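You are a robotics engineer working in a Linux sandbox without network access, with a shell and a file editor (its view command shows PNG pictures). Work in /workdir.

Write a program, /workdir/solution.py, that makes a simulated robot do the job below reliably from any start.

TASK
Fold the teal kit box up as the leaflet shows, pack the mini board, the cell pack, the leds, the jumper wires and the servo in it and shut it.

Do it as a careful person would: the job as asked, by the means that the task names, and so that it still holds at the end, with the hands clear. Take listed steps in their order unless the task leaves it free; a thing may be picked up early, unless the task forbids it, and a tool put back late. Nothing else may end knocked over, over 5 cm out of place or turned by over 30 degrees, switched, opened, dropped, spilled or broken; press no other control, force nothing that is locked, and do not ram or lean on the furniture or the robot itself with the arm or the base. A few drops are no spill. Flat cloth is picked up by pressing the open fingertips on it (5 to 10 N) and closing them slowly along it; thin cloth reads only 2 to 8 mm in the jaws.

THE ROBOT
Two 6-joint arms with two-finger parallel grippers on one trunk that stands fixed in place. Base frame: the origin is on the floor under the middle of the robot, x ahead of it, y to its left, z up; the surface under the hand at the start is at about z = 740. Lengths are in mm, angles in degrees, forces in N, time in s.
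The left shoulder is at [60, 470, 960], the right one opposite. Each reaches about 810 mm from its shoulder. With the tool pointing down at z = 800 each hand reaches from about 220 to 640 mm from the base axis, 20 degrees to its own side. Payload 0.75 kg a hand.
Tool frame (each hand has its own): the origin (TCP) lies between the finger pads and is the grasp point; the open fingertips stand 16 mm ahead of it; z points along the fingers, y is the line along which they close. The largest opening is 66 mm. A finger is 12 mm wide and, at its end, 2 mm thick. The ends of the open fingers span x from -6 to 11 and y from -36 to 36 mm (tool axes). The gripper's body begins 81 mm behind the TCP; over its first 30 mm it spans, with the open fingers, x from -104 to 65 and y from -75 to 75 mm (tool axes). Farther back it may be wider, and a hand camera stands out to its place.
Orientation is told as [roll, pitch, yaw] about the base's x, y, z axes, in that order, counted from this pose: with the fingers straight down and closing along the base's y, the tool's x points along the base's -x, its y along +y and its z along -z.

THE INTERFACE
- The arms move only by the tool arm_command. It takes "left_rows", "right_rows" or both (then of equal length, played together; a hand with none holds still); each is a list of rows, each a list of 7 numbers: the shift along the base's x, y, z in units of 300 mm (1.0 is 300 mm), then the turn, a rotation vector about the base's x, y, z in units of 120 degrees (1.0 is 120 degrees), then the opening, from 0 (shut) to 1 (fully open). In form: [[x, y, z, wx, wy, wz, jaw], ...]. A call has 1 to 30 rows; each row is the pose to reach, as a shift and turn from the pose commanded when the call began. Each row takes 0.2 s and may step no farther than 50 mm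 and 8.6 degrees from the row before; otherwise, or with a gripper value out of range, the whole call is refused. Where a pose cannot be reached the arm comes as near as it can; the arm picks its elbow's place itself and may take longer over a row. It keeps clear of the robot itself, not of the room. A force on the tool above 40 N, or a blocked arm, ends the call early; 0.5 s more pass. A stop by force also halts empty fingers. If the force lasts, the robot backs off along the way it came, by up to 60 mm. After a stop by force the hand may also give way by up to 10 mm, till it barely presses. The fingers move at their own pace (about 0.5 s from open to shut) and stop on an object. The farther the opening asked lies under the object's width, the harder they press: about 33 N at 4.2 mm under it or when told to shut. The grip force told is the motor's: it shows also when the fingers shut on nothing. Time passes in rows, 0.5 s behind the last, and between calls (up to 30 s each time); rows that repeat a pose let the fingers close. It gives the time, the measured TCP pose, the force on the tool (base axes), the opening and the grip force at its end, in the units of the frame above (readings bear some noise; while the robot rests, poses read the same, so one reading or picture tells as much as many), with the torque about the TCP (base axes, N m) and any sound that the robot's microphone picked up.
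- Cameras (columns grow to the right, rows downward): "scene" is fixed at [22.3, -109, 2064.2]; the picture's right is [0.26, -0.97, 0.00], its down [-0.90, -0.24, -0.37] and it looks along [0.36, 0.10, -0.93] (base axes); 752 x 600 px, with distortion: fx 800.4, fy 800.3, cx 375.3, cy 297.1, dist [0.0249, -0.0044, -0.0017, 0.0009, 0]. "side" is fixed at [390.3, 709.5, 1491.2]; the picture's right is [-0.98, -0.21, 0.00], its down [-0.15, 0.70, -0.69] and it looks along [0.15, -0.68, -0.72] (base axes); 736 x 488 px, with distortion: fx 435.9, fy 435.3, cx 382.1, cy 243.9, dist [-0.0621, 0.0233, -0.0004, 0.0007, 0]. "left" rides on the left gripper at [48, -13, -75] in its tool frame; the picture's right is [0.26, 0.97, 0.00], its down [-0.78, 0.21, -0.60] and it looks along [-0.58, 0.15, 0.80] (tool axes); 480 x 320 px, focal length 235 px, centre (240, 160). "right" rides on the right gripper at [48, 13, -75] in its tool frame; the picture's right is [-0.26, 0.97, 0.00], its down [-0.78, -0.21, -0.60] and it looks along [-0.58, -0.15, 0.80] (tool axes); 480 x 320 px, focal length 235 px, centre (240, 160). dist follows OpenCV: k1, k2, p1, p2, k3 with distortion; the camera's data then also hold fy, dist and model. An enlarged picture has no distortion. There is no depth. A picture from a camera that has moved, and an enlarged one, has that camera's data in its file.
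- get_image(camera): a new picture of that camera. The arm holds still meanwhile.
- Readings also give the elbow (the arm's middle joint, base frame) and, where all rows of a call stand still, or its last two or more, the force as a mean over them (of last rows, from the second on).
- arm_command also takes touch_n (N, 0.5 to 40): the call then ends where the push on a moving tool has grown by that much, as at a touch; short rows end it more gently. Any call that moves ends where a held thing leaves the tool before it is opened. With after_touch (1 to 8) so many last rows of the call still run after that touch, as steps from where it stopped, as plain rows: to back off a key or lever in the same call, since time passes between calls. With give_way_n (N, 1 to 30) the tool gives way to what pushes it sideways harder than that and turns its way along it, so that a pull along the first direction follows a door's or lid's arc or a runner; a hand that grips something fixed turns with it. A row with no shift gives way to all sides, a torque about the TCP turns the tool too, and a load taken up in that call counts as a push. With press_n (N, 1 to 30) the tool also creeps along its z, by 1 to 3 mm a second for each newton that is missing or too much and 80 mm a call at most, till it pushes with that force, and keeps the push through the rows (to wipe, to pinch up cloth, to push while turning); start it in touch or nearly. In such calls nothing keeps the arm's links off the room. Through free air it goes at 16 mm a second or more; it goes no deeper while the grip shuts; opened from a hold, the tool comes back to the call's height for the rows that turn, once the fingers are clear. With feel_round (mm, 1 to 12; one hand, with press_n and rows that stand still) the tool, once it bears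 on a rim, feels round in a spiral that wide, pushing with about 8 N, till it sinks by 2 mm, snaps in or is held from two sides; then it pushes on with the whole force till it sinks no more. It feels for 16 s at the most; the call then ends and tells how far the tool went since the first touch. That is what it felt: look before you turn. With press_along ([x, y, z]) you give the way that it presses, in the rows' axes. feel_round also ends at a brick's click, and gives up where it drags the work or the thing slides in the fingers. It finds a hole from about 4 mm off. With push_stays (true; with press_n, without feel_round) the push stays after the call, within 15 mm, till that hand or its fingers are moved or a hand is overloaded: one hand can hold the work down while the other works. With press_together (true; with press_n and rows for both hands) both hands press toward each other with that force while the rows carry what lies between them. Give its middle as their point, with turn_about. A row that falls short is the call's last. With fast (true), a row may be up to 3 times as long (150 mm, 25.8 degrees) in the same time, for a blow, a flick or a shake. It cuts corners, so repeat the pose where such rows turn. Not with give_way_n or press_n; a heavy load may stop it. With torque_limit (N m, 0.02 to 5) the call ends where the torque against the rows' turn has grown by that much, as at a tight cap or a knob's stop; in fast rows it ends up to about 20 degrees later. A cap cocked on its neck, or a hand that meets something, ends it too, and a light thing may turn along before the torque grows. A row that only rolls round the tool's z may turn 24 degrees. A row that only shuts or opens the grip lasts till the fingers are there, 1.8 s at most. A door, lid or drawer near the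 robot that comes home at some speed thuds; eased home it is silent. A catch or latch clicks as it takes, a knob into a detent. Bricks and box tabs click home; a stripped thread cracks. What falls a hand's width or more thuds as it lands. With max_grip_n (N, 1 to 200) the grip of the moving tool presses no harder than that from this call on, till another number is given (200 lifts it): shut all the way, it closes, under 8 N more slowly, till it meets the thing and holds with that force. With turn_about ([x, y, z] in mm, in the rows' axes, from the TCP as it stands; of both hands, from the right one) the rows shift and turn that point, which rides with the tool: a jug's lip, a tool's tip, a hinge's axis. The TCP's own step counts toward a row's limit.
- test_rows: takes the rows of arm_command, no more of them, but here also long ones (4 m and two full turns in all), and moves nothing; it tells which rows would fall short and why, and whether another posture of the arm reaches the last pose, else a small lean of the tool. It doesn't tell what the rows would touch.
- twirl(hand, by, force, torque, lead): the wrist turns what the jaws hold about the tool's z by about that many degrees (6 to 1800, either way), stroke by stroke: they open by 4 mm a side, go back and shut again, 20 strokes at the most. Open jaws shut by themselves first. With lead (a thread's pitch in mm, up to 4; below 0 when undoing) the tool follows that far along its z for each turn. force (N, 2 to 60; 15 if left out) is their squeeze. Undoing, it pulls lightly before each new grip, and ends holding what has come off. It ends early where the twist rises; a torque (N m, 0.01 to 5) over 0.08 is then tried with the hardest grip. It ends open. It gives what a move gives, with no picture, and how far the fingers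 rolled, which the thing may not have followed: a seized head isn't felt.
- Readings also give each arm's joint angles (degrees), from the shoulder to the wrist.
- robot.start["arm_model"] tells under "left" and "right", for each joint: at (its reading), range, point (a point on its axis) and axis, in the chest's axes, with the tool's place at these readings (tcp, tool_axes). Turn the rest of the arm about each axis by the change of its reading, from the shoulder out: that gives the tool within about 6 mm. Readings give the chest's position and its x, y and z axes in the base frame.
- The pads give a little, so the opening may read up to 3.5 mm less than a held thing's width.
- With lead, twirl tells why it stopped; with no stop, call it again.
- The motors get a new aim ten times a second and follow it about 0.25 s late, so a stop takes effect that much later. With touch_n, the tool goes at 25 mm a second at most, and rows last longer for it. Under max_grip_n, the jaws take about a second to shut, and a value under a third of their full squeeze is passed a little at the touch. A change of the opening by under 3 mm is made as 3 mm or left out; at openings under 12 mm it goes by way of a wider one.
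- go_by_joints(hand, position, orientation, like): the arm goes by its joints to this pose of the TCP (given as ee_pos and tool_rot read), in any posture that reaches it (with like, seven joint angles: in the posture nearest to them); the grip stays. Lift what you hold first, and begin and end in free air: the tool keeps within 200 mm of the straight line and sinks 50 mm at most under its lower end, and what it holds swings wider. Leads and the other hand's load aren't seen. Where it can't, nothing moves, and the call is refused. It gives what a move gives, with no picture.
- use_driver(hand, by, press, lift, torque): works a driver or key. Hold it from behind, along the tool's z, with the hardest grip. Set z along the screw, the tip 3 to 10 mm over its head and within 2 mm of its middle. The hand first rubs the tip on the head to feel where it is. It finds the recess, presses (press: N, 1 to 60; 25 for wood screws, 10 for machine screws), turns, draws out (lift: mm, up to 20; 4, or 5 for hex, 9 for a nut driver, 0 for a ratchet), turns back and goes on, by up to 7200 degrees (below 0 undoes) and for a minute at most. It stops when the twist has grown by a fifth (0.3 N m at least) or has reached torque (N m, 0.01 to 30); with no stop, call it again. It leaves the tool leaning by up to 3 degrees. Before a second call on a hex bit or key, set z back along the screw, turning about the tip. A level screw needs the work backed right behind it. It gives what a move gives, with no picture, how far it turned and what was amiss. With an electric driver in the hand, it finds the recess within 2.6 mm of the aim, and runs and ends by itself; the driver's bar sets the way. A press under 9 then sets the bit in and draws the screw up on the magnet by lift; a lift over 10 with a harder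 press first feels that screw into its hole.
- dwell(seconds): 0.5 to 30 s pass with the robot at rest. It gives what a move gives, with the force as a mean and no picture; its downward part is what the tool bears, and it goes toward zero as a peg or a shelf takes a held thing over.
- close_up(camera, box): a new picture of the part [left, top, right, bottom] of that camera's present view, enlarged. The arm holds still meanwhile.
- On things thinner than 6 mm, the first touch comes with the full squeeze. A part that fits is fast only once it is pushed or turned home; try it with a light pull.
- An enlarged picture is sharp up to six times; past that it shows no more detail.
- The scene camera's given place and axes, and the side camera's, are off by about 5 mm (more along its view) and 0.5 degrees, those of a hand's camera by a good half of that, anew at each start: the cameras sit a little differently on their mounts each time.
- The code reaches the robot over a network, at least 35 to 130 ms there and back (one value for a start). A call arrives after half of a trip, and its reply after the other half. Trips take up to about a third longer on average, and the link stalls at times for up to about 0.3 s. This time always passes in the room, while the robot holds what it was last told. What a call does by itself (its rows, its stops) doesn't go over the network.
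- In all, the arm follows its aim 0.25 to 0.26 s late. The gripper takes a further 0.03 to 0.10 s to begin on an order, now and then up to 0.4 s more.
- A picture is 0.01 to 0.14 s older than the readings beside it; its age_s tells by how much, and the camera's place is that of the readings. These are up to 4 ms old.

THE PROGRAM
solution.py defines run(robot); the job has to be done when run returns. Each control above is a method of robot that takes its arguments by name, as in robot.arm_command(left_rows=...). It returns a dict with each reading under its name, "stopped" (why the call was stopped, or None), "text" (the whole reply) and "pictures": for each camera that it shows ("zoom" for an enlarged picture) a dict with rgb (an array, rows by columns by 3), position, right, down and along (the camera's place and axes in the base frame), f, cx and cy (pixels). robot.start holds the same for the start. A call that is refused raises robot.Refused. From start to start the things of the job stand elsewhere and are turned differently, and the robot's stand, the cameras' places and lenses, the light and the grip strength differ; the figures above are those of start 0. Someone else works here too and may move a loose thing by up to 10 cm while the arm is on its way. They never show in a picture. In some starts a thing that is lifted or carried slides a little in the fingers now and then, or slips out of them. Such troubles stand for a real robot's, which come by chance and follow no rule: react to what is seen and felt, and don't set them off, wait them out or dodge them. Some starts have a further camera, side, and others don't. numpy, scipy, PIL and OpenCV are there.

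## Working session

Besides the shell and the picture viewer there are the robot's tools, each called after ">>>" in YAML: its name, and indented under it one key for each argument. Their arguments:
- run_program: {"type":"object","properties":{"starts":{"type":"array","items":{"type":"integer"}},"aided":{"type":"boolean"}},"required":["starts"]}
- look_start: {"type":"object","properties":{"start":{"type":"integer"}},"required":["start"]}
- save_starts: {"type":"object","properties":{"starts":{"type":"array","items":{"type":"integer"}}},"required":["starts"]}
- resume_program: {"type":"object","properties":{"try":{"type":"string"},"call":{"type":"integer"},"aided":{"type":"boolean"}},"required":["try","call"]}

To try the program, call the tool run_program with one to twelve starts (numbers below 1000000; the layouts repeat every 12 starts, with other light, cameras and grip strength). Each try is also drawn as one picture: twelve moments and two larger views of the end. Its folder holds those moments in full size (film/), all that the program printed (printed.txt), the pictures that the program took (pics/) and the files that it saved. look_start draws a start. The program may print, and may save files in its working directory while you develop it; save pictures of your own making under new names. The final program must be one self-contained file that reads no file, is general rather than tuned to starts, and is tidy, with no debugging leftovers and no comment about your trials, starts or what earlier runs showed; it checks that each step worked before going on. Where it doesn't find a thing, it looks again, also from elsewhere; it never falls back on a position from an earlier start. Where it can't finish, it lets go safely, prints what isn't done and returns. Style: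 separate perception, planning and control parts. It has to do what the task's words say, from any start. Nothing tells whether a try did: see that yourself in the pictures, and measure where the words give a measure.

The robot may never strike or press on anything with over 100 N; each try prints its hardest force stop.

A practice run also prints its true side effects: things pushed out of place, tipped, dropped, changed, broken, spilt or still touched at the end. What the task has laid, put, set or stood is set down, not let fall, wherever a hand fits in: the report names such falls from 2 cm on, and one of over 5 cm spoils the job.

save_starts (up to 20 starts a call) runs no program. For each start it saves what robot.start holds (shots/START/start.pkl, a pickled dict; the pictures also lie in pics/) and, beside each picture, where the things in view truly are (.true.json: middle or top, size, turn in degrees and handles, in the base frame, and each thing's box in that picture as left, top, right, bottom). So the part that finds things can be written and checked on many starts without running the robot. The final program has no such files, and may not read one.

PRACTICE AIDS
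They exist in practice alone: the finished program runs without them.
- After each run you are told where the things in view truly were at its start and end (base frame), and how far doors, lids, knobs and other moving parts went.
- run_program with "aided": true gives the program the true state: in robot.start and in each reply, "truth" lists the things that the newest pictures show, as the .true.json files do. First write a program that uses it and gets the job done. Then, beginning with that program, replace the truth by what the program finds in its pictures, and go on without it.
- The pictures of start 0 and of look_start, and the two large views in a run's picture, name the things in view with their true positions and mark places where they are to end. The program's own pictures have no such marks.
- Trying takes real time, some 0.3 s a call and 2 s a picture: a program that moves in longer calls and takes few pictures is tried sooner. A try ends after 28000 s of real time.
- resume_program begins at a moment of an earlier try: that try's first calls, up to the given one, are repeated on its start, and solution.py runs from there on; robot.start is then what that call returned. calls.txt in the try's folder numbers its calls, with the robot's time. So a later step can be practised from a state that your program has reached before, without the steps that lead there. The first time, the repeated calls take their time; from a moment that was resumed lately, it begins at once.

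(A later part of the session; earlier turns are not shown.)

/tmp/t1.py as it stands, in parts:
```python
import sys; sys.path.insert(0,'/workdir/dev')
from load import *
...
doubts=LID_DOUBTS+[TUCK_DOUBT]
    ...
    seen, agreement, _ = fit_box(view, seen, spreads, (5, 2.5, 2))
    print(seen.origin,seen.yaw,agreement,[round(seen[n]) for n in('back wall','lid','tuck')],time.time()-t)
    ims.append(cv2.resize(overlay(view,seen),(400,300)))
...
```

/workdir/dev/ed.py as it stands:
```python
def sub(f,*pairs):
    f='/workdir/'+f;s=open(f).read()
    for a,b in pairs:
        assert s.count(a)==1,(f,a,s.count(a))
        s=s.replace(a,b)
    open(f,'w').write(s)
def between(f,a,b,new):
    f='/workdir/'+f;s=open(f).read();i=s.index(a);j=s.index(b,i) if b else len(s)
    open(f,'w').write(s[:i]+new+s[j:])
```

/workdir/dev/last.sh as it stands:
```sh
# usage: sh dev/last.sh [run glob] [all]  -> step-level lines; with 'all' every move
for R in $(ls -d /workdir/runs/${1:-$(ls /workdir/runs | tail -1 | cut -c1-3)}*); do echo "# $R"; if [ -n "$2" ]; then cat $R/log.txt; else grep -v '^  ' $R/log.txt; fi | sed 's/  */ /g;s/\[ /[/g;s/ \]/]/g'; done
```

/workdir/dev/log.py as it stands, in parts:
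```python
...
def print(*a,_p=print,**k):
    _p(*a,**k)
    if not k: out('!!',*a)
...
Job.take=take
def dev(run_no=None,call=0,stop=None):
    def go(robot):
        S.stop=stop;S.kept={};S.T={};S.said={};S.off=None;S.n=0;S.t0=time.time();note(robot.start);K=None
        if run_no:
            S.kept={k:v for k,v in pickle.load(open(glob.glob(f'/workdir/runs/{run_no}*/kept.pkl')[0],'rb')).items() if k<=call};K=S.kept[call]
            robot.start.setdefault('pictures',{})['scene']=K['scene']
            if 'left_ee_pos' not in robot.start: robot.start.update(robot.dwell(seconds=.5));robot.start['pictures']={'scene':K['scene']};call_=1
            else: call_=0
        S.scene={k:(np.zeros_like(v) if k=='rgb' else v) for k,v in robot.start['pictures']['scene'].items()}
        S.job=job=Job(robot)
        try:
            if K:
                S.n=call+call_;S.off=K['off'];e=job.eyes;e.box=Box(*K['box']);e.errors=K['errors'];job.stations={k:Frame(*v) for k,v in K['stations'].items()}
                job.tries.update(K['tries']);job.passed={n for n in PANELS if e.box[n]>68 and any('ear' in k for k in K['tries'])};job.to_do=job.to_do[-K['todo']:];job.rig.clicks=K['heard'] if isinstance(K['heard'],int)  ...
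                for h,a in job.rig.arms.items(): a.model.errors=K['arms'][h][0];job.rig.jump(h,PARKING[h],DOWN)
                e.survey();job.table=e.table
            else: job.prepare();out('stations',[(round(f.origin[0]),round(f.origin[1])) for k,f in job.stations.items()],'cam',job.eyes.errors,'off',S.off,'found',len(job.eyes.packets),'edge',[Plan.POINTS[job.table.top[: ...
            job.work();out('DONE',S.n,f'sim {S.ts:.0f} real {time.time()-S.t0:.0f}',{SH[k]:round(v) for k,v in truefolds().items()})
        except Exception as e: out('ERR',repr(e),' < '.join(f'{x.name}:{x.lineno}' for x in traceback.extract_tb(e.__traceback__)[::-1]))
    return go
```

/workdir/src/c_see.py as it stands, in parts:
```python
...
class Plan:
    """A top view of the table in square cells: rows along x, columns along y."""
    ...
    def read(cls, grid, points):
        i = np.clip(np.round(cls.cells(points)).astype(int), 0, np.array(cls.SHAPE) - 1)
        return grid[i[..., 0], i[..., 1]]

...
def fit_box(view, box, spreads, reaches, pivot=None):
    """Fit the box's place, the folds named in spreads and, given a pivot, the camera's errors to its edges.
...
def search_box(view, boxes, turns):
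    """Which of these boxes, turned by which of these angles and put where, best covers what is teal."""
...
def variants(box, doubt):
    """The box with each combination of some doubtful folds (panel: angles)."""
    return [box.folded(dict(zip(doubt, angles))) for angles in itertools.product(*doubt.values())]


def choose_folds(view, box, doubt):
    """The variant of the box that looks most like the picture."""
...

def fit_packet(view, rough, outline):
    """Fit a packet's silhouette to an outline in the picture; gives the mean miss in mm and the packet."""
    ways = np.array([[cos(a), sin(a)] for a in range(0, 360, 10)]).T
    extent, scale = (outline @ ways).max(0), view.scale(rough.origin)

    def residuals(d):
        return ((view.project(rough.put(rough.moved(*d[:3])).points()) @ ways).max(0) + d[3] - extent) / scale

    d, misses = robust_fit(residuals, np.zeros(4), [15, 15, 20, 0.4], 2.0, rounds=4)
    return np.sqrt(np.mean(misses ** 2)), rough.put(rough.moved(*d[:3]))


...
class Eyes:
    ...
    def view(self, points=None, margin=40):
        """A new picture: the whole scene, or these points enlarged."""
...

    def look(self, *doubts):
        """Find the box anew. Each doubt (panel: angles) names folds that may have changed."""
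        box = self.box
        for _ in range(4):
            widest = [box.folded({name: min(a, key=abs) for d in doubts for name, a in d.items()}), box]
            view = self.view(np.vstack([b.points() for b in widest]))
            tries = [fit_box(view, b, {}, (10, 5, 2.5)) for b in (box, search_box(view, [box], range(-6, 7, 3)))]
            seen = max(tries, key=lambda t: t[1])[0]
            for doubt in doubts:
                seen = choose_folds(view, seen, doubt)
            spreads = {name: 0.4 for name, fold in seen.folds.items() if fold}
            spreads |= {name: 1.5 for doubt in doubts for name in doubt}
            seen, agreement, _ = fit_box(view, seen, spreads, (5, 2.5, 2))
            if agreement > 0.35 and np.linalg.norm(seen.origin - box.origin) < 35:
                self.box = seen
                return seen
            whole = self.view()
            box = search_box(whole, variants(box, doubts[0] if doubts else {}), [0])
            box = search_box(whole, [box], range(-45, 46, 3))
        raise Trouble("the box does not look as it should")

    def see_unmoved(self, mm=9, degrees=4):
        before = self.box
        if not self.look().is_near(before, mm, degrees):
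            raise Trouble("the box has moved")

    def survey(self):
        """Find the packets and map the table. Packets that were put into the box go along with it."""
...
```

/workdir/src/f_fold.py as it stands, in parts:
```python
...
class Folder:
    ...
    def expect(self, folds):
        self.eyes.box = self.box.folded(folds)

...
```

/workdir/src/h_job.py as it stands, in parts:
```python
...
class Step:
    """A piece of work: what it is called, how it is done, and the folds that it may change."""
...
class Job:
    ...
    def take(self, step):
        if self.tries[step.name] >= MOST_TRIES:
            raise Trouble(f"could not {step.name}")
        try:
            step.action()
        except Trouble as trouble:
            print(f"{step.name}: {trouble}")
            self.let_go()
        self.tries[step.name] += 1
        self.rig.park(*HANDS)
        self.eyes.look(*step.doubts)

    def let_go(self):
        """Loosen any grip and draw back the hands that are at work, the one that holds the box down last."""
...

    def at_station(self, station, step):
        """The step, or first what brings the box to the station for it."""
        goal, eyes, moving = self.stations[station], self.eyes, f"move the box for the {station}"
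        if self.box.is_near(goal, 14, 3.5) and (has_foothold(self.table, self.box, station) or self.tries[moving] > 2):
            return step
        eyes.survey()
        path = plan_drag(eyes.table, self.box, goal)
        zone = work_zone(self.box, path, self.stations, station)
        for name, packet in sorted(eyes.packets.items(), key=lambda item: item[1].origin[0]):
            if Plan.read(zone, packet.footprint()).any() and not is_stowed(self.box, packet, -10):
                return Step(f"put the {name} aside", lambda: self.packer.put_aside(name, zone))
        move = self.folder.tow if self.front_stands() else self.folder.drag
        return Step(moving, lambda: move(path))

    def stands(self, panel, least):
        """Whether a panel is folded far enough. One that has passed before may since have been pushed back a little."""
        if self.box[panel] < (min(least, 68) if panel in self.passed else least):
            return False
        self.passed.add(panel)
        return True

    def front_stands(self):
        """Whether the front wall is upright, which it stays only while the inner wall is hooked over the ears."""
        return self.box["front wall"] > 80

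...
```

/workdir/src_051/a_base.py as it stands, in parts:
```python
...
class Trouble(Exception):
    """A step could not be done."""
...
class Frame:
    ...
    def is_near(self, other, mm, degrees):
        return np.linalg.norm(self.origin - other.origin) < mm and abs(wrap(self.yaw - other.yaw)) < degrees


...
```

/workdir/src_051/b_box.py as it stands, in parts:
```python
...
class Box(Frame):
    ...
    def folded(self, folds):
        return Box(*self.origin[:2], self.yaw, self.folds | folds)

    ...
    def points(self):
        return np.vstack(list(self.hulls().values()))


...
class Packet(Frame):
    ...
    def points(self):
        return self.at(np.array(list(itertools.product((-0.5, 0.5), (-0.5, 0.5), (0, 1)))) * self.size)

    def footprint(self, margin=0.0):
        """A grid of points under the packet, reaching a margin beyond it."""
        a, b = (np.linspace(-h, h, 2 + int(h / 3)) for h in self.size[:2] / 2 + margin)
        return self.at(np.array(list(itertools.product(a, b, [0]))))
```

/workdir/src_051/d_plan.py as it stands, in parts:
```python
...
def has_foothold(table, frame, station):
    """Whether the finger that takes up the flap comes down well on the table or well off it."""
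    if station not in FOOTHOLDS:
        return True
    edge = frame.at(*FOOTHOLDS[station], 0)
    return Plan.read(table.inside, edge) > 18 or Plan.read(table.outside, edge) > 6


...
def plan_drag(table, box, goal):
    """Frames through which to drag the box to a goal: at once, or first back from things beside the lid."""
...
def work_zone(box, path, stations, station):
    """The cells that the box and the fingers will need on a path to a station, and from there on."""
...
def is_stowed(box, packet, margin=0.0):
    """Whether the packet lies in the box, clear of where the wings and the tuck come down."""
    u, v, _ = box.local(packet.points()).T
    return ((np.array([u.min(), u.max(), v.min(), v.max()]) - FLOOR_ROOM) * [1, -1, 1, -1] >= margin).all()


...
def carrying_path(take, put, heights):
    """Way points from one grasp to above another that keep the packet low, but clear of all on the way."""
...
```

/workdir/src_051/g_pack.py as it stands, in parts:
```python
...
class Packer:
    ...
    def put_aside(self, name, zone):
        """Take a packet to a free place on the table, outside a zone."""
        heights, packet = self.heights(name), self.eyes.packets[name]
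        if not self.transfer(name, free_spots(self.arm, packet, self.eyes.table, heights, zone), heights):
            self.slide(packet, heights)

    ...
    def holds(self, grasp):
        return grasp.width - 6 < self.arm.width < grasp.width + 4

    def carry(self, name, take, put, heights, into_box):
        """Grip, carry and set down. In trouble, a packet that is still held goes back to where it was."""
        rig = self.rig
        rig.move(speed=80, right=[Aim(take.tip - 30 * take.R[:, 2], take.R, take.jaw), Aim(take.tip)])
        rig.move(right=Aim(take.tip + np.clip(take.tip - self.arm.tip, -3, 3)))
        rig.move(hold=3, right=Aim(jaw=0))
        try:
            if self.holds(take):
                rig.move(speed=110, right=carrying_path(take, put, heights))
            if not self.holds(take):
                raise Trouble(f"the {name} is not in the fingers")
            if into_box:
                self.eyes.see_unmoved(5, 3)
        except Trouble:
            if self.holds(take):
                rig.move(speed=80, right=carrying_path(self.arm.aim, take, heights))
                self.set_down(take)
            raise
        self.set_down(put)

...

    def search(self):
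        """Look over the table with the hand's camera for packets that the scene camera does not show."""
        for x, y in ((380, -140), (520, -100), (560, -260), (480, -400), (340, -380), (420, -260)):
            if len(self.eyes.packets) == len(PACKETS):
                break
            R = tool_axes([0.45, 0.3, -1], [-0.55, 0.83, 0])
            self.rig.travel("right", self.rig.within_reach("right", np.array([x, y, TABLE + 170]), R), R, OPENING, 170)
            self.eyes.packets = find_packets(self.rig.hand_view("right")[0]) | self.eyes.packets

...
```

```bash
cd /workdir && python3 - <<'E'
import sys; sys.path.insert(0,'/workdir/dev')
from ed import *
between('src/c_see.py','    def look(self, *doubts):','    def see_unmoved(','''    def look(self, *doubts):
        """Find the box anew. Each doubt (panel: angles) names folds that may have changed."""
        box, readings = self.box, []
        for enough in (0.5, 0.5, 0.45, 0.35):
            flattest = box.folded({name: min(a, key=abs) for doubt in doubts for name, a in doubt.items()})
            agreement, seen = read_box(self.view(np.vstack([box.points(), flattest.points()])), box, doubts)
            readings.append((agreement * (np.linalg.norm(seen.origin - box.origin) < 35), seen))
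            agreement, seen = max(readings, key=lambda r: r[0])
            if agreement > enough:
                self.box = seen
                return seen
            whole = self.view()
            box = search_box(whole, variants(box, doubts[0] if doubts else {}), [0])
            box = search_box(whole, [box], range(-45, 46, 3))
        raise Trouble("the box does not look as it should")

''')
sub('src/c_see.py',('''def fit_packet(view, rough, outline):''','''def read_box(view, box, doubts):
    """The box's place and doubtful folds in a close picture, after the share of its edges that agree."""
    fits = [fit_box(view, b, {}, (10, 5, 2.5)) for b in (box, search_box(view, [box], range(-6, 7, 3)))]
    seen, readings = max(fits, key=lambda fit: fit[1])[0], []
    for _ in range(2):
        for doubt in doubts:
            seen = choose_folds(view, seen, doubt)
        spreads = {name: 0.4 for name, fold in seen.folds.items() if fold}
        spreads |= {name: 1.5 for doubt in doubts for name in doubt}
        seen, agreement, _ = fit_box(view, seen, spreads, (5, 2.5, 2))
        readings.append((agreement, seen))
        if agreement > 0.7 or not doubts:
            break
    return max(readings, key=lambda r: r[0])


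def fit_packet(view, rough, outline):'''))
s=open('/tmp/t1.py').read()
i=s.index("    tries =");j=s.index("    print(seen.origin")
open('/tmp/t1.py','w').write(s[:i]+"    agreement,seen=read_box(view,box,doubts)\n"+s[j:])
E
python3 /tmp/t1.py; cat > solution.py <<'E'
import sys; sys.path.insert(0,'/workdir/dev')
from log import dev
run=dev('052_start145',544)
E
```

```text
[ 420.6 -154.8  740. ] -2.5685614745308505 0.3647342995169082 [74, 0, 76] 1.7063393592834473
0.7282998561859131 48.0 30
   [ 419.1 -165.9  740. ] 0.0
[ 420.  -170.4  740. ] -2.4472937879521397 0.7954545454545454 [44, 33, 72] 0.9401271343231201
0.7030529975891113 60.0 15
   [ 419.1 -165.9  740. ] 0.0
[ 420.  -166.3  740. ] -2.347640089297714 0.5613305613305614 [46, 32, 72] 1.8030192852020264
0.719691276550293 60.0 15
   [ 419.1 -165.9  740. ] 0.0
```

>>> resume_program:
  try: "052_start145"
  call: 544
  aided: true

```text
start 145: the program ran to its end; ended at 887 s after 28 calls; force stops 0; side effects: none; picture: runs/053_start145/film.png
truly, at the start (base frame, mm): teal kit box middle [393.0, 57.0, 741.0], turned 0.0 degrees; mini board middle [374.0, -249.0, 748.0], turned 89.0 degrees; teal kit box inside top [393.0, 58.0, 743.0], turned 0.0 degrees; cell pack middle [541.0, -192.0, 748.0], turned -86.0 degrees; leds middle [306.0, -263.0, 748.0], turned -120.0 degrees; jumper wires middle [489.0, -269.0, 748.0], turned -23.0 degrees; servo middle [565.0, -290.0, 749.0], turned 101.0 degrees; teal kit box left side middle [272.0, 58.0, 741.0], turned to 0.0 degrees (shut 90.0, open 0.0); teal kit box left front ear middle [271.0, -50.0, 741.0], turned to -0.0 degrees (shut 90.0, open 0.0); teal kit box inner wall middle [391.0, -118.0, 741.0], turned to -0.0 degrees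 (shut 90.0, open 0.0); teal kit box left back ear middle [273.0, 165.0, 741.0], turned to 0.0 degrees (shut 90.0, open 0.0); teal kit box front wall middle [392.0, -54.0, 741.0], turned to -0.0 degrees (shut 90.0, open 0.0); teal kit box wall top middle [392.0, -87.0, 741.0], turned to -0.0 degrees (shut 90.0, open 0.0); teal kit box back wall middle [394.0, 167.0, 741.0], turned to -0.0 degrees (shut 90.0, open 0.0); teal kit box right side middle [513.0, 56.0, 741.0], turned to -0.0 degrees (shut 90.0, open 0.0); teal kit box right front ear middle [512.0, -52.0, 741.0], turned to -0.0 degrees (shut 90.0, open 0.0)
truly, at the end (base frame, mm): teal kit box middle [406.0, -123.0, 741.0], turned -1.0 degrees; mini board middle [367.0, -92.0, 751.0], turned 90.0 degrees; teal kit box inside top [406.0, -122.0, 743.0], turned -1.0 degrees; cell pack middle [451.0, -160.0, 751.0], turned -90.0 degrees; leds middle [404.0, -159.0, 751.0], turned -93.0 degrees; jumper wires middle [419.0, -93.0, 751.0], turned -91.0 degrees; servo middle [362.0, -158.0, 752.0], turned 90.0 degrees; green keycap middle [295.0, 542.0, 746.0], turned -88.0 degrees; white keycap middle [347.0, 542.0, 746.0], turned -96.0 degrees; purple keycap middle [295.0, 492.0, 746.0], turned -92.0 degrees; blue keycap middle [347.0, 492.0, 746.0], turned -94.0 degrees; pink keycap middle [399.0, 542.0, 746.0], turned -89.0 degrees; yellow keycap middle [399.0, 492.0, 746.0], turned -83.0 degrees; orange keycap middle [295.0, 442.0, 746.0], turned -87.0 degrees; red keycap middle [347.0, 442.0, 746.0], turned -90.0 degrees; keypad case middle [395.0, 662.0, 757.0], turned -90.0 degrees
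truly, parts that move: teal kit box left side turns from 90 (shut) to 0 (open) degrees: 0 at the start, 0 to 161.8 on the way, 89.7 at the end; teal kit box left front ear turns from 90 (shut) to 0 (open) degrees: -0 at the start, -78.8 to 166.3 on the way, 89.6 at the end; teal kit box inner wall turns from 90 (shut) to 0 (open) degrees: -0 at the start, -0 to 109.5 on the way, 92.8 at the end; teal kit box left back ear turns from 90 (shut) to 0 (open) degrees: 0 at the start, -78.8 to 166.4 on the way, 89.7 at the end; teal kit box front wall turns from 90 (shut) to 0 (open) degrees: -0 at the start, -0.1 to 90.5 on the way, 89.5 at the end; teal kit box wall top turns from 90 (shut) to 0 (open) degrees: -0 at the start, -0.1 to 97.5 on the way, 86.5 at the end; teal kit box back wall turns from 90 (shut) to 0 (open) degrees: -0 at the start, -0.1 to 90.4 on the way, 87.9 at the end; teal kit box right side turns from 90 (shut) to 0 (open) degrees: -0 at the start, -0 to 161.8 on the way, 89 at the end
```

```bash
cd /workdir && sh dev/last.sh 053 all | cut -c1-170
```

```text
# /workdir/runs/053_start145
== 548 shut the lid (sim 843 real 3)
 549 press:24 R 1,-80,109 e 1,2,-1 F -3,-1,3 | box(405,-123,0 y0 t0) WT=86 FW=90 IW=93 ffe=90 nfe=90 FAR=89 NW=89 fbe=86 nbe=86 
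 550 look [403. -126.1] -0.1 q0.92 err [1.9 -0.1 0.3] 
 551 press:28 R 1,-80,72 e 1,2,-3 F 1,0,2 | 
 552 press:29 R -0,-80,63 e -0,2,1 F 2,-0,22 | 
 553 look [403.1 -125.9] -0.1 q0.91 err [0.9 0. 0.3] 
 554 shut_lid:414 L -2,346,50 e -2,0,1 F -4,1,3 | TK=46 
 555 shut_lid:415 L -2,62,77 e -2,-4,-0 F -4,6,3 | nbe=90 LID=50 BW=90 
 556 shut_lid:418 R 1,-137,134 e 1,-2,-1 F 2,-0,-2 | fbe=90 nwg=89 fwg=88 
 557 shut_lid:420 L -3,60,64 e -3,0,-3 F -6,6,4 | LID=64 
 558 shut_lid:421 R 1,-65,92 e 1,-2,-3 F -3,-7,2 | TK=101 LID=71 BW=87 
 559 shut_lid:423 L -1,62,59 e -1,3,-6 F -7,9,3 R 0,-65,83 e 0,-1,-2 F 1,-4,3 | TK=103 LID=76 
 560 shut_lid:423 L -1,60,57 e -1,3,-6 F -7,11,5 R 1,-66,74 e 1,-1,-2 F 2,-3,2 | LID=80 
 561 shut_lid:423 L -1,60,54 e -1,3,-5 F -8,11,4 R 1,-68,65 e 1,1,-1 F 1,-2,1 | TK=100 LID=83 
 562 shut_lid:424 R -1,-112,127 e -1,-2,-3 F 0,1,-3 | TK=93 
 563 shut_lid:425 L -0,59,48 e -0,3,-6 F -6,8,4 | TK=90 LID=90 
 564 shut_lid:426 R -0,-54,83 e -0,1,-2 F 2,-1,2 | 
 565 shut_lid:427 L -0,57,44 e -0,1,-3 F -6,9,3 | fbe=92 nbe=92 TK=87 LID=93 BW=90 
 566 shut_lid:428 R -2,-103,100 e -0,-3,-2 F 5,2,-4 | 
 567 shut_lid:429 L 2,88,103 e 3,1,-4 F 7,-9,-2 | fbe=90 nbe=90 TK=85 LID=94 BW=88 
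 568 take:99 L 1,89,163 e 2,2,-7 F 0,0,-3 | 
 570 take:99 R -0,-103,167 e 2,-3,-3 F 0,0,-3 | 
572 look [403.5 -126.] -0.5 q0.92 err [1.3 -0. 0.9] fbe=86(90) BW=89 LID=91(94) TK=74(85)
DONE 572 sim 887 real 30 {'WT': 86, 'FW': 90, 'IW': 93, 'ffe': 90, 'nfe': 90, 'FAR': 89, 'NW': 90, 'fbe': 90, 'nbe': 90, 'TK': 85, 'LID': 94, 'BW': 88, 'nwg': 88, 'fwg': 
```

```bash
cd /workdir && tail -12 runs/052_start145/calls.txt | cut -c1-100; python3 - <<'E'
import sys; sys.path.insert(0,'/workdir/dev')
from ed import *
sub('dev/log.py',("def dev(run_no=None,call=0,stop=None):","def dev(run_no=None,call=0,stop=None,before=None):"),
("                e.survey();job.table=e.table","                before and exec(before,globals(),dict(job=job,e=e,f=job.folder))\n                e.survey();job.table=e.table"))
E
cat > solution.py <<'E'
import sys; sys.path.insert(0,'/workdir/dev')
from log import dev
run=dev('052_start145',544,before='f.expect({"back wall": 89, "lid": 92, "tuck": 87});e.look(*LID_DOUBTS,TUCK_DOUBT)')
E
```

```text
564 876.4 s arm_command
565 878.5 s go_by_joints
566 879.7 s arm_command
567 881.4 s go_by_joints
568 881.4 s close_up
569 882.3 s get_image
570 882.5 s close_up
571 883.4 s get_image
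572 883.6 s close_up
573 884.6 s get_image
574 884.9 s close_up
575 885.7 s get_image
```

>>> resume_program:
  try: "052_start145"
  call: 568
  aided: true

```text
start 145: the program ran to its end; ended at 943 s after 42 calls; force stops 0; side effects: none; picture: runs/054_start145/film.png
truly, at the start (base frame, mm): teal kit box middle [393.0, 57.0, 741.0], turned 0.0 degrees; mini board middle [374.0, -249.0, 748.0], turned 89.0 degrees; teal kit box inside top [393.0, 58.0, 743.0], turned 0.0 degrees; cell pack middle [541.0, -192.0, 748.0], turned -86.0 degrees; leds middle [306.0, -263.0, 748.0], turned -120.0 degrees; jumper wires middle [489.0, -269.0, 748.0], turned -23.0 degrees; servo middle [565.0, -290.0, 749.0], turned 101.0 degrees; teal kit box left side middle [272.0, 58.0, 741.0], turned to 0.0 degrees (shut 90.0, open 0.0); teal kit box left front ear middle [271.0, -50.0, 741.0], turned to -0.0 degrees (shut 90.0, open 0.0); teal kit box inner wall middle [391.0, -118.0, 741.0], turned to -0.0 degrees (shut 90.0, open 0.0); teal kit box left back ear middle [273.0, 165.0, 741.0], turned to 0.0 degrees (shut 90.0, open 0.0); teal kit box front wall middle [392.0, -54.0, 741.0], turned to -0.0 degrees (shut 90.0, open 0.0); teal kit box wall top middle [392.0, -87.0, 741.0], turned to -0.0 degrees (shut 90.0, open 0.0); teal kit box back wall middle [394.0, 167.0, 741.0], turned to -0.0 degrees (shut 90.0, open 0.0); teal kit box right side middle [513.0, 56.0, 741.0], turned to -0.0 degrees (shut 90.0, open 0.0); teal kit box right front ear middle [512.0, -52.0, 741.0], turned to -0.0 degrees (shut 90.0, open 0.0)
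truly, at the end (base frame, mm): teal kit box middle [400.0, -138.0, 741.0], turned -1.0 degrees; mini board middle [363.0, -97.0, 751.0], turned 90.0 degrees; teal kit box inside top [401.0, -136.0, 743.0], turned -1.0 degrees; cell pack middle [451.0, -89.0, 751.0], turned -91.0 degrees; leds middle [401.0, -158.0, 751.0], turned -86.0 degrees; jumper wires middle [415.0, -93.0, 751.0], turned -91.0 degrees; servo middle [357.0, -157.0, 752.0], turned 90.0 degrees; green keycap middle [295.0, 542.0, 746.0], turned -88.0 degrees; white keycap middle [347.0, 542.0, 746.0], turned -96.0 degrees; purple keycap middle [295.0, 492.0, 746.0], turned -92.0 degrees; blue keycap middle [347.0, 492.0, 746.0], turned -94.0 degrees; pink keycap middle [399.0, 542.0, 746.0], turned -89.0 degrees; yellow keycap middle [399.0, 492.0, 746.0], turned -83.0 degrees; orange keycap middle [295.0, 442.0, 746.0], turned -87.0 degrees; red keycap middle [347.0, 442.0, 746.0], turned -90.0 degrees; keypad case middle [395.0, 662.0, 757.0], turned -90.0 degrees
truly, parts that move: teal kit box left side turns from 90 (shut) to 0 (open) degrees: 0 at the start, 0 to 89.6 on the way, 89.6 at the end; teal kit box left front ear turns from 90 (shut) to 0 (open) degrees: -0 at the start, -0 to 89.8 on the way, 89.6 at the end; teal kit box inner wall turns from 90 (shut) to 0 (open) degrees: -0 at the start, -0 to 97.2 on the way, 96.2 at the end; teal kit box left back ear turns from 90 (shut) to 0 (open) degrees: 0 at the start, 0 to 90.1 on the way, 89.5 at the end; teal kit box front wall turns from 90 (shut) to 0 (open) degrees: -0 at the start, -0 to 90.6 on the way, 89.6 at the end; teal kit box wall top turns from 90 (shut) to 0 (open) degrees: -0 at the start, -0 to 93.1 on the way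, 83 at the end; teal kit box back wall turns from 90 (shut) to 0 (open) degrees: -0 at the start, -0 to 90.5 on the way, 87.9 at the end; teal kit box right side turns from 90 (shut) to 0 (open) degrees: -0 at the start, -0 to 89.6 on the way, 89.6 at the end
```

```bash
cd /workdir && sh dev/last.sh 054 all | cut -c1-170
```

```text
# /workdir/runs/054_start145
549 look [420. -169.7] -2.4 q0.75 err [1.8 1.2 1.] BW=44 LID=33 TK=72
== 553 move the box for the lid (sim 883 real 11)
 554 tow:91 R -9,-82,86 e -4,-4,-8 F -2,-2,1 | box(422,-168,0 y-3 t0) WT=83 IW=96 FW=90 nfe=90 NW=90 FAR=90 nbe=87 fbe=86 BW=46 
 555 look [419.8 -170.8] -2.5 q0.80 err [1.7 0.1 0.8] WT=90(83) IW=90(96)
 556 tow:94 R -2,-79,43 e -2,-1,-1 F -3,-1,8 w8.5 | 
 557 tow:95 R -24,-48,43 e -1,-3,-1 F -3,-5,1 w8.5 | box(400,-137,0 y-1 t0) 
 558 tow:97 R -1,-80,43 e -1,-2,-1 F -4,-3,1 | 
 559 tow:98 R -9,-80,89 e -3,-0,-3 F -0,0,-4 | 
 560 take:99 R -11,-79,166 e -4,1,-4 F 0,1,-3 | TK=74 nwg=88 
 562 look [397.2 -139.4] -0.6 q0.83 err [1.1 0.6 0.8] WT=90(83) IW=90(96)
== 562 shut the lid (sim 901 real 18)
 563 press:24 R -5,-82,102 e -5,0,-8 F -4,-2,2 | 
 564 look [397.3 -139.4] -0.6 q0.84 err [1.1 0.6 0.8] WT=90(83) IW=90(96)
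 565 press:28 R -3,-81,72 e -3,1,-2 F 2,1,1 | 
 566 press:29 R -1,-80,63 e -1,2,1 F -1,-1,24 | 
 567 look [397.3 -139.3] -0.6 q0.83 err [1.1 -0.3 0.8] WT=90(83) IW=90(96)
 568 shut_lid:414 L -0,187,58 e -0,-1,1 F 1,-0,2 | LID=31 fwg=88 
 569 shut_lid:415 L -5,64,73 e -5,-2,-4 F -6,7,2 | nbe=90 fbe=90 BW=90 LID=52 
 570 shut_lid:418 R 2,-137,134 e 2,-2,-1 F 3,0,-1 | 
 571 shut_lid:420 L -4,58,63 e -4,-1,-4 F -7,8,4 | LID=66 
 572 shut_lid:421 R -1,-62,92 e -1,2,-3 F -4,-5,2 | TK=117 LID=68 
 573 shut_lid:423 L -3,58,59 e -3,-0,-6 F -8,10,5 R -0,-62,84 e -0,2,-1 F 1,-2,2 | TK=120 LID=70 
 574 shut_lid:423 L -2,57,57 e -2,-0,-5 F -8,9,4 R -0,-63,76 e -0,3,-0 F 2,-2,1 | LID=74 
 575 shut_lid:423 L -3,57,56 e -3,0,-4 F -7,9,4 R -2,-64,65 e -2,5,-1 F 1,-1,2 | TK=117 LID=78 
 576 shut_lid:424 R -1,-110,129 e -1,-0,-1 F -1,-0,-4 | TK=98 
 577 shut_lid:425 L -2,58,46 e -2,2,-8 F -7,8,4 | TK=90 LID=90 
 578 shut_lid:426 R -1,-55,84 e -1,0,-1 F 1,-0,2 | 
 579 shut_lid:427 L -2,55,44 e -2,-1,-3 F -6,10,4 | TK=88 LID=92 
 580 shut_lid:428 R -3,-101,100 e -0,-1,-3 F 5,2,-3 | 
 581 shut_lid:429 L -2,85,104 e -1,-0,-3 F 7,-10,-1 | BW=88 TK=86 LID=94 
 582 take:99 L -2,87,167 e -0,2,-3 F -1,1,-4 | 
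 584 take:99 R -3,-101,168 e -0,-1,-2 F -0,0,-4 | 
586 look [398.1 -140.3] -0.7 q0.91 err [1.9 0.7 0.6] WT=90(83) IW=90(96) BW=89 LID=91(94) TK=76(86)
DONE 586 sim 943 real 44 {'WT': 83, 'IW': 96, 'FW': 90, 'nfe': 90, 'NW': 90, 'FAR': 90, 'nbe': 90, 'fbe': 90, 'BW': 88, 'TK': 86, 'nwg': 88, 'LID': 94, 'fwg': 88}
```

```bash
cd /workdir; grep -H -E "(carry|set_down).*(STOP|heard)" runs/04[7-9]*/log.txt runs/05*/log.txt | cut -c6-200 | head; for s in 132 133 135; do echo "# $s"; sh dev/last.sh 051_start$s all | grep -B9 -A12 "not in the fingers" | grep -E "^==|sees|carry|!!" | cut -c1-150; done; for s in 144 150 151 152 153 155; do echo "# $s";  sh dev/last.sh 052_start$s all | grep -E "^== .* (pack|put)|sees|slide:" | sed -E 's/\(sim.*//; s/\[[0-9. ]*\]$//; s/hand sees [a-z ]*//' | tr -d '\n' | cut -c1-700; echo; done
```

```text
047_start105/log.txt:  497 carry:74 R 45,-30,80 e 0,-2,-3 F -5,-3,0 |  STOP:stopped in row 13 (right hand): the held thing left the tool
052_start147/log.txt:  455 set_down:89 R 10,35,19 e -2,1,1 F -0,-0,6 |  STOP:stopped in row 5 (right hand): the held thing left the tool;
# 132
== 70 put the mini board aside (sim 77 real 72)
 hand sees mini board [-0.5 0.8] 0 [72. 44. 17.]
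 73 carry:70 R -107,-274,2 e -5,-3,-3 F -1,-0,3 | 
 74 carry:71 R -101,-269,6 e -2,-1,-2 F -5,-3,1 | 
 75 carry:72 R -101,-269,6 e -2,-0,-1 F -4,-2,1 | 
!! put the mini board aside: the mini board is not in the fingers
== 81 put the servo aside (sim 93 real 84)
 hand sees servo [0.1 1.4] -1 [44. 36. 18.]
 84 carry:70 R -3,-275,3 e -3,-1,-2 F 1,0,2 | 
 85 carry:71 R 0,-274,5 e -2,-0,-2 F -6,-4,1 | 
 86 carry:72 R 1,-274,5 e -2,-0,-3 F -5,-3,2 w35.0 | 
 87 carry:75 R -8,-323,34 e -3,1,-5 F 8,2,-3 w35.0 | 
# 133
== 85 put the cell pack aside (sim 96 real 91)
 hand sees cell pack [-0.1 2.2] 0 [54. 32. 16.]
 88 carry:70 R 145,-246,3 e -4,1,-2 F -0,-0,1 | 
 89 carry:71 R 150,-250,4 e -3,-3,-3 F -6,-4,2 | 
 90 carry:72 R 149,-250,4 e -3,-3,-2 F -8,-4,2 | 
!! put the cell pack aside: the cell pack is not in the fingers
== 96 move the box for the near wall (sim 111 real 104)
# 135
 hand sees mini board [1.4 5.7] 0 [72. 44. 17.]
== 498 pack the cell pack (sim 776 real 540)
 hand sees cell pack [-0.9 -0.6] 1 [54. 32. 16.]
 501 carry:70 R -29,-246,4 e -2,-0,-1 F 0,-1,2 | 
 502 carry:71 R -27,-246,5 e -1,0,-1 F -4,-1,2 | 
 503 carry:72 R -25,-245,5 e 0,0,-1 F -2,-1,1 | 
!! pack the cell pack: the cell pack is not in the fingers
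== 509 pack the servo (sim 789 real 550)
 hand sees servo [-2. -1.7] 0 [44. 36. 18.]
 512 carry:70 R 60,-255,4 e -1,0,-1 F -1,-2,5 | 
 513 carry:71 R 61,-255,5 e -1,0,-0 F -8,-3,6 | 
 514 carry:72 R 62,-255,4 e -0,1,-2 F -4,-1,4 w35.1 | 
 515 carry:75 R -43,-38,79 e -0,-2,-4 F -4,-4,0 w35.1 | 
# 144
== 70 put the mini board aside  [0.6 -1.3] -1 == 85 put the servo aside !! scene sees servo [-89.7 8.] 15  [0.7 -1.1] 1 == 475 pack the mini board  [-0.5 0.1] 0  [1.3 4.3] 1 == 493 pack the leds  [-0.8 -1.8] 1  [2.1 1.5] 2 == 511 pack the servo  [-1.4 -2.2] -1  [4.2 2.1] 2 == 529 pack the cell pack  [0.1 -1.8] 0 == 544 pack the cell pack  [0.1 -1.6] -1  [4.6 3.4] -1 == 562 pack the jumper wires  [2.5 0.2] 0 !! scene sees jumper wires [0.9 -2.9] 1 

# 150
== 416 pack the mini board  [-0.1 -1.3] 0  [1.2 1.1] 1 == 434 pack the servo  [0.3 -1.2] 0  [-1.1 2.8] -2 == 452 pack the leds  [1.5 -1.8] 1  [-0.4 0.4] 2 == 470 pack the jumper wires  [0.5 -0.6] 0  [0.5 3.7] -1 == 488 pack the cell pack  [0.6 -1.2] -1 == 503 pack the cell pack  [0.5 0.2] 0  [0.2 0.] 2 

# 151
== 70 put the cell pack aside  [-0.5 2.5] 0 == 85 put the jumper wires aside  [0.7 0.2] 0 == 161 put the jumper wires aside  [-0.3 0.7] 0 == 468 pack the mini board  [1.1 0.4] 0  [-0.1 3.] 0 == 486 pack the cell pack  [1.5 1.1] 0  [1.2 2.1] 1 == 504 pack the servo  [2. 1.] 1  [-1.2 0.9] -3 == 522 pack the jumper wires  [0.9 2.6] 1  [-0.4 -0.2] 0 == 540 pack the leds  [0.5 1.2] 1  [0.5 1.5] 1 

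# 152
== 70 put the jumper wires aside  [2.5 5.] 0 == 85 put the cell pack aside  [1.9 1.7] 0 == 450 pack the jumper wires  [3.4 4.2] 0  [0.9 -0.7] 0 == 468 pack the mini board  [2. 2.7] 0  [1.7 2.] -1 == 486 pack the cell pack  [2. 2.8] 1  [1. 2.8] 1 == 504 pack the leds  [1.9 1.2] 0  [0.3 5.8] 1 == 522 pack the servo  [4.6 3.2] 1 == 537 pack the servo  [3.3 2.] 0  [2.2 3.3] 0 

# 153
== 70 put the servo aside  [0.1 0.] -1 == 85 put the jumper wires aside  [-1.5 3.2] 0 == 480 pack the leds  [0. 0.4] 0  [2.7 2.5] 2 == 498 pack the servo  [-1.4 -0.4] 0 == 513 pack the mini board  [-0.5 1.6] 0  [0.4 1.8] 1 == 531 pack the cell pack  [-1. 2.1] 1  [0.2 1.2] 1 == 549 pack the servo  [-0.4 1.] 0  [1.5 1.1] -1 == 567 pack the jumper wires  [-1.5 2.1] 1  [0.9 0.4] 0 

# 155
== 70 put the leds aside  [4.4 36.6] -3  [0.4 29.1] 0  [-0.7 -0.5] 0 == 89 put the cell pack aside  [0.3 1.5] 0 == 104 put the mini board aside  [1.2 -0.1] 0 == 474 pack the leds  [0.5 -1.3] -1 == 497 pack the cell pack  [-1.9 1.] 0  [-0.1 2.7] 1 == 523 pack the leds  [2.3 -1.2] 1  [-0.3 3.1] 1 == 549 pack the mini board  [-5.7 -3.7] -1  [-1.6 1.] 1 == 567 pack the servo  [0.6 0.] 0  [-2. 3.1] 1 == 586 pack the jumper wires  [5.2 1.6] 0 == 601 pack the jumper wires  [0.5 2.8] 1  [-1.3 2.4] 1 
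```

```bash
cd /workdir && sh dev/last.sh 047_start105 all | grep -B6 -A12 " 497 carry" | cut -c1-150;  sh dev/last.sh 052_start147 all | grep -B3 -A8 " 455 set_down" | cut -c1-150; sh dev/last.sh 052_start155 all | sed -n '/== 70 /,/== 89/p;/== 474 /,/== 549/p' | grep -v "take:98" | cut -c1-130
```

```text
== 489 pack the cell pack (sim 806 real 456)
 490 hover:34 R 41,-162,98 e -4,-2,-5 F -2,-2,2 | 
 hand sees cell pack [0.4 0.9] 0 0.7 [54. 32. 16.]
 492 carry:69 R 43,-147,4 e -1,-2,-1 F 1,-1,2 | 
 493 carry:70 R 45,-144,5 e -0,-2,-1 F -5,-2,1 | 
 494 carry:71 R 45,-143,5 e 0,-1,-1 F -3,-2,2 w31.0 | 
 497 carry:74 R 45,-30,80 e 0,-2,-3 F -5,-3,0 | STOP:stopped in row 13 (right hand): the held thing left the tool
!! pack the cell pack: the cell pack is not in the fingers
 498 let_go:97 R 45,-30,146 e -0,-0,-4 F 1,0,-3 | 
 499 take:87 R 45,-30,166 e -0,-0,-4 F 1,1,-3 | 
 501 look [377.9 -129.7] 0.7 q0.93 err [2.8 0.8 0.2] LID=0(11)
== 503 pack the jumper wires (sim 827 real 468)
 504 hover:34 R 158,-119,98 e -3,-2,-5 F -1,-1,2 | 
 hand sees jumper wires [-0. 1.3] 0 0.7 [70. 30. 16.]
 506 carry:69 R 148,-107,2 e -2,-0,-3 F -1,0,2 | 
 507 carry:70 R 151,-105,5 e -2,1,-2 F -7,-3,2 | 
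 508 carry:71 R 153,-105,6 e 0,1,-2 F 0,0,0 w28.4 | 
 509 carry:74 R 12,32,79 e -0,-2,-3 F -3,-2,-2 w28.4 | 
 510 look [378. -129.5] 0.7 q0.96 err [2.9 1.1 0.2] LID=0(11)
 451 carry:72 R -118,-250,6 e 1,1,-1 F -0,-0,1 w28.3 | 
 452 carry:75 R 11,34,78 e -1,-0,-3 F -4,-6,1 w28.3 | BW=29 
 453 look [390.1 -104.6] 0.2 q0.93 err [1.2 0.6 0.6] LID=0(12)
 455 set_down:89 R 10,35,19 e -2,1,1 F -0,-0,6 | STOP:stopped in row 5 (right hand): the held thing left the tool;
 456 set_down:91 R 14,38,18 e 1,5,10 F -6,-5,15 | box(402,-120,0 y0 t0) 
 457 set_down:92 R 21,38,19 e 8,5,11 F -1,-1,11 | box(395,-120,0 y0 t0) 
 458 set_down:93 R 13,32,67 e 1,-2,-3 F 0,-1,-3 | box(393,-121,0 y0 t0) BW=27 
 459 hover:35 R 13,15,80 e 1,-5,-3 F 3,3,-2 | 
 hand sees jumper wires [-6.7 0.3] -1 [70. 30. 16.]
 461 take:98 R 14,17,165 e 2,-3,-5 F -0,0,-3 | 
 463 look [384.6 -101.6] -0.1 q0.87 err [0.7 0.5 0.2] LID=-1(12)
== 465 pack the mini board (sim 724 real 506)
== 70 put the leds aside (sim 80 real 84)
 71 hover:35 R 20,-368,57 e -3,-1,-3 F 1,1,2 | 
 hand sees leds [4.4 36.6] -3 [48. 34. 17.]
 73 hover:35 R 9,-330,56 e -6,-0,-4 F -3,-6,1 | 
 hand sees leds [0.4 29.1] 0 [48. 34. 17.]
 75 hover:35 R 2,-302,57 e -5,-0,-3 F -3,-5,1 | 
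 hand sees leds [-0.7 -0.5] 0 [48. 34. 17.]
 77 carry:70 R 16,-298,2 e -2,-3,-3 F -0,-0,1 | 
 78 carry:71 R 19,-294,6 e -2,-1,-2 F -4,-5,2 | 
 79 carry:72 R 20,-295,7 e -1,-2,-1 F -3,-5,1 w32.2 | 
 80 carry:75 R 53,-415,19 e -1,-2,-3 F 4,5,-2 w32.2 | 
 81 set_down:89 R 52,-416,12 e -2,-3,-3 F -0,1,3 w32.2 | 
 82 set_down:91 R 56,-413,7 e 1,-1,2 F -5,-6,9 w32.2 | 
 83 set_down:92 R 55,-413,3 e 0,-1,-2 F -3,-3,2 | 
 84 set_down:93 R 54,-416,64 e -0,-3,-3 F -0,-0,-4 | 
 87 look [473.8 153.4] -18.2 q0.91 err [0. 0.5 0.] 
== 89 put the cell pack aside (sim 105 real 102)
== 474 pack the leds (sim 753 real 502)
 475 hover:35 R -5,-118,100 e -1,-0,-3 F -0,-1,2 | 
 hand sees leds [0.5 -1.3] -1 [48. 34. 17.]
 477 carry:70 R -5,-134,2 e -2,-1,-3 F -1,-1,6 | 
 478 carry:71 R -3,-133,5 e -1,-1,-2 F -2,-1,-1 | 
 479 carry:72 R -2,-132,5 e -0,0,-2 F -1,0,-0 w46.2 | 
 480 carry:75 R -3,-158,81 e -1,-1,-2 F 5,4,-2 w46.2 | 
 481 set_down:89 R -3,-158,14 e -1,-1,-1 F 1,0,2 w46.2 | 
 482 set_down:91 R -3,-158,5 e -1,-2,0 F -7,-4,10 w46.2 | 
 483 set_down:92 R -1,-156,3 e 1,-0,-2 F -3,-1,3 | 
 484 set_down:93 R -3,-158,66 e -0,-1,-1 F 0,-1,-3 | 
 487 look [398.1 -123.1] 0.1 q0.95 err [0.4 0. 0.3] LID=-0(12)
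 490 search:101 R -19,-15,168 e -1,1,-2 F -4,-3,0 | 
 492 search:101 R 124,22,167 e 2,-1,-3 F -7,-5,-1 | 
 494 search:101 R 164,-140,166 e 2,-3,-4 F 7,2,-2 | 
 496 search:101 R 82,-278,170 e 1,-1,0 F 5,-1,-0 | 
== 497 pack the cell pack (sim 785 real 526)
 498 hover:35 R 111,-165,60 e -2,0,-2 F 1,1,1 | 
 hand sees cell pack [-1.9 1.] 0 [54. 32. 16.]
 500 carry:70 R 94,-164,2 e -2,-0,-3 F 0,-0,8 | 
 501 carry:71 R 97,-163,5 e -2,0,-2 F -5,-2,1 | 
 502 carry:72 R 97,-163,6 e -2,0,-2 F -5,-2,0 w31.0 | 
 503 carry:75 R 43,-29,79 e -2,-1,-4 F -7,-5,-0 w31.0 | 
 504 look [398.2 -123.1] 0.1 q0.94 err [0.4 -0. 0.3] LID=-0(12)
 505 set_down:89 R 43,-28,16 e -2,-0,-2 F 1,0,2 w31.0 | 
 506 set_down:91 R 45,-27,8 e -2,1,-0 F -6,-6,5 w31.0 | 
 507 set_down:92 R 46,-25,7 e -0,3,-1 F -2,-1,2 | 
 508 set_down:93 R 43,-29,66 e -2,-1,-4 F -0,-1,-3 | 
 509 hover:35 R 43,-44,78 e -2,-2,-5 F 7,5,-2 | 
 hand sees cell pack [-0.1 2.7] 1 [54. 32. 16.]
 513 look [398.2 -123.1] 0.1 q0.94 err [0.5 0. 0.3] LID=-0(12)
 516 search:101 R -21,-17,167 e -3,0,-3 F -3,-5,0 | 
 518 search:101 R 121,20,167 e -1,-3,-3 F -7,-5,-0 | 
 520 search:101 R 163,-140,167 e 2,-3,-3 F 8,3,-1 | 
 522 search:101 R 82,-277,170 e 1,0,-0 F 6,1,-1 | 
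== 523 pack the leds (sim 822 real 556)
 524 hover:35 R -21,-158,57 e -3,-1,-3 F 1,-0,2 | 
 hand sees leds [2.3 -1.2] 1 [48. 34. 17.]
 526 carry:70 R -7,-159,3 e -6,-1,-2 F -1,-0,5 | 
 527 carry:71 R -1,-158,5 e -3,-1,-2 F -3,-1,0 | 
 528 carry:72 R -1,-158,5 e -2,-2,-2 F -3,-1,1 w32.2 | 
 529 carry:75 R -0,-35,80 e -1,-1,-3 F -5,-4,2 w32.2 | 
 530 look [398.3 -123.2] 0.1 q0.94 err [0.6 -0.1 0.3] LID=-1(12)
 531 set_down:89 R -2,-34,16 e -2,-1,-2 F 1,0,2 w32.2 | 
 532 set_down:91 R -0,-34,6 e -3,0,-2 F -6,-5,3 w32.2 | 
 533 set_down:92 R 0,-32,6 e -2,1,-2 F -5,-3,2 | 
 534 set_down:93 R -0,-35,66 e -1,-1,-4 F -2,-0,-4 | 
 535 hover:35 R 1,-49,80 e -0,-1,-3 F 5,5,-2 | 
 hand sees leds [-0.3 3.1] 1 [48. 34. 17.]
 539 look [398.5 -122.9] 0.2 q0.95 err [0.7 -0.9 0.4] LID=-1(12)
 542 search:101 R -21,-19,168 e -2,-2,-2 F -4,-4,0 | 
 544 search:101 R 122,21,167 e 1,-2,-3 F -6,-4,0 | 
 546 search:101 R 162,-139,168 e 1,-2,-2 F 7,3,-1 | 
 548 search:101 R 81,-277,170 e 0,0,-0 F 5,1,-0 | 
== 549 pack the mini board (sim 857 real 581)
```

```bash
cd /workdir && python3 - <<'E'
import sys; sys.path.insert(0,'/workdir/dev')
from ed import *
between('src/h_job.py','    def at_station(self','    def stands(self','''    def at_station(self, station, step):
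        """The step, or first what brings the box to the station for it and makes room there."""
        goal, eyes, moving = self.stations[station], self.eyes, f"move the box for the {station}"
        there = self.box.is_near(goal, 14, 3.5)
        there = there and (has_foothold(self.table, self.box, station) or self.tries[moving] > 2)
        eyes.survey()
        if not there:
            self.packer.search()
        path = [self.box] if there else plan_drag(eyes.table, self.box, goal)
        zone = work_zone(self.box, path, self.stations, station)
        for name, packet in sorted(eyes.packets.items(), key=lambda item: item[1].origin[0]):
            in_the_way = Plan.read(zone, packet.footprint(-8 if there else 0)).any()
            if in_the_way and not is_stowed(self.box, packet, -10) and self.tries[f"put the {name} aside"] < 5:
                return Step(f"put the {name} aside", lambda: self.packer.put_aside(name, zone))
        move = self.folder.tow if self.front_stands() else self.folder.drag
        return step if there else Step(moving, lambda: move(path))

''')
sub('src/h_job.py',('''    except Trouble as trouble:
        job.let_go()''','''    except Exception as trouble:
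        job.let_go()'''))
between('src/g_pack.py','    def carry(self','    def search(self','''    def check_hold(self, name, grasp):
        if not self.holds(grasp):
            raise Trouble(f"the {name} is not in the fingers")

    def carry(self, name, take, put, heights, into_box):
        """Grip, carry and set down. In trouble, a packet that is still held goes back to where it was."""
        rig = self.rig
        rig.move(speed=80, right=[Aim(take.tip - 30 * take.R[:, 2], take.R, take.jaw), Aim(take.tip)])
        rig.move(right=Aim(take.tip + np.clip(take.tip - self.arm.tip, -3, 3)))
        rig.move(hold=3, right=Aim(jaw=0))
        try:
            self.check_hold(name, take)
            rig.move(speed=110, right=carrying_path(take, put, heights))
            self.check_hold(name, take)
            if into_box:
                self.eyes.see_unmoved(5, 3)
        except Trouble:
            if self.holds(take):
                rig.move(speed=80, right=carrying_path(self.arm.aim, take, heights))
                self.set_down(name, take)
            raise
        self.set_down(name, put)

    def set_down(self, name, grasp):
        rig = self.rig
        self.check_hold(name, grasp)
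        rig.move(speed=70, hold=1, right=Aim(grasp.tip + 12 * Z))
        self.check_hold(name, grasp)
        aside = np.clip(grasp.tip - self.arm.tip, -3, 3) * [0.6, 0.6, 0]
        rig.move(speed=30, hold=1, right=Aim(grasp.tip + aside))
        rig.move(hold=2, right=Aim(jaw=grasp.jaw))
        rig.move(speed=80, right=Aim(grasp.tip - 62 * grasp.R[:, 2]))

''')
E
awk 'length>120{print FILENAME":"FNR": "$0}' src/*.py
```

```text
src/c_see.py:182:     expected = cast(view.place, view.rays(lines(slice(None), half)), placings)[1].reshape(len(at), -1).astype(np.float32)
src/d_plan.py:80:             frames = [Frame(x + offset[0] + dx, y + offset[1] - right, yaw) for dx in sorted(range(-10, 40, 2), key=abs)]
src/d_plan.py:133:                     found.append((abs(tilt) + 9 * (axis == 0) + 5 * (jaws[0] < width + 14), Grasp(tip, R, width, jaws[0])))
src/f_fold.py:22:         R = least_lean(self.rig.arms[hand], lambda a: lean(self.box, tilt[0], tilt[1] + np.copysign(a, tilt[1]), tilt[2]),
src/f_fold.py:408:             path += [behind(on_lid(a, lid, 130), np.interp(a, [40, 85], [70, 47]), -1) for a in np.linspace(back, 90, 7)]
src/f_fold.py:421:         rig.move(speed=60, hold=1, right=[at_tuck(62, slope, 38, f) for slope, f in ((105, 0), (130, 2), (150, 4), (168, 5))])
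src/h_job.py:161:             return self.at_station("front", Step("square the walls", lambda: folder.square_walls(leaning, n), WALL_DOUBTS))
src/h_job.py:189:             name = min(loose, key=lambda p: np.linalg.norm(p.origin - shoulder) + 100 * self.tries[f"pack the {p.name}"]).name
```

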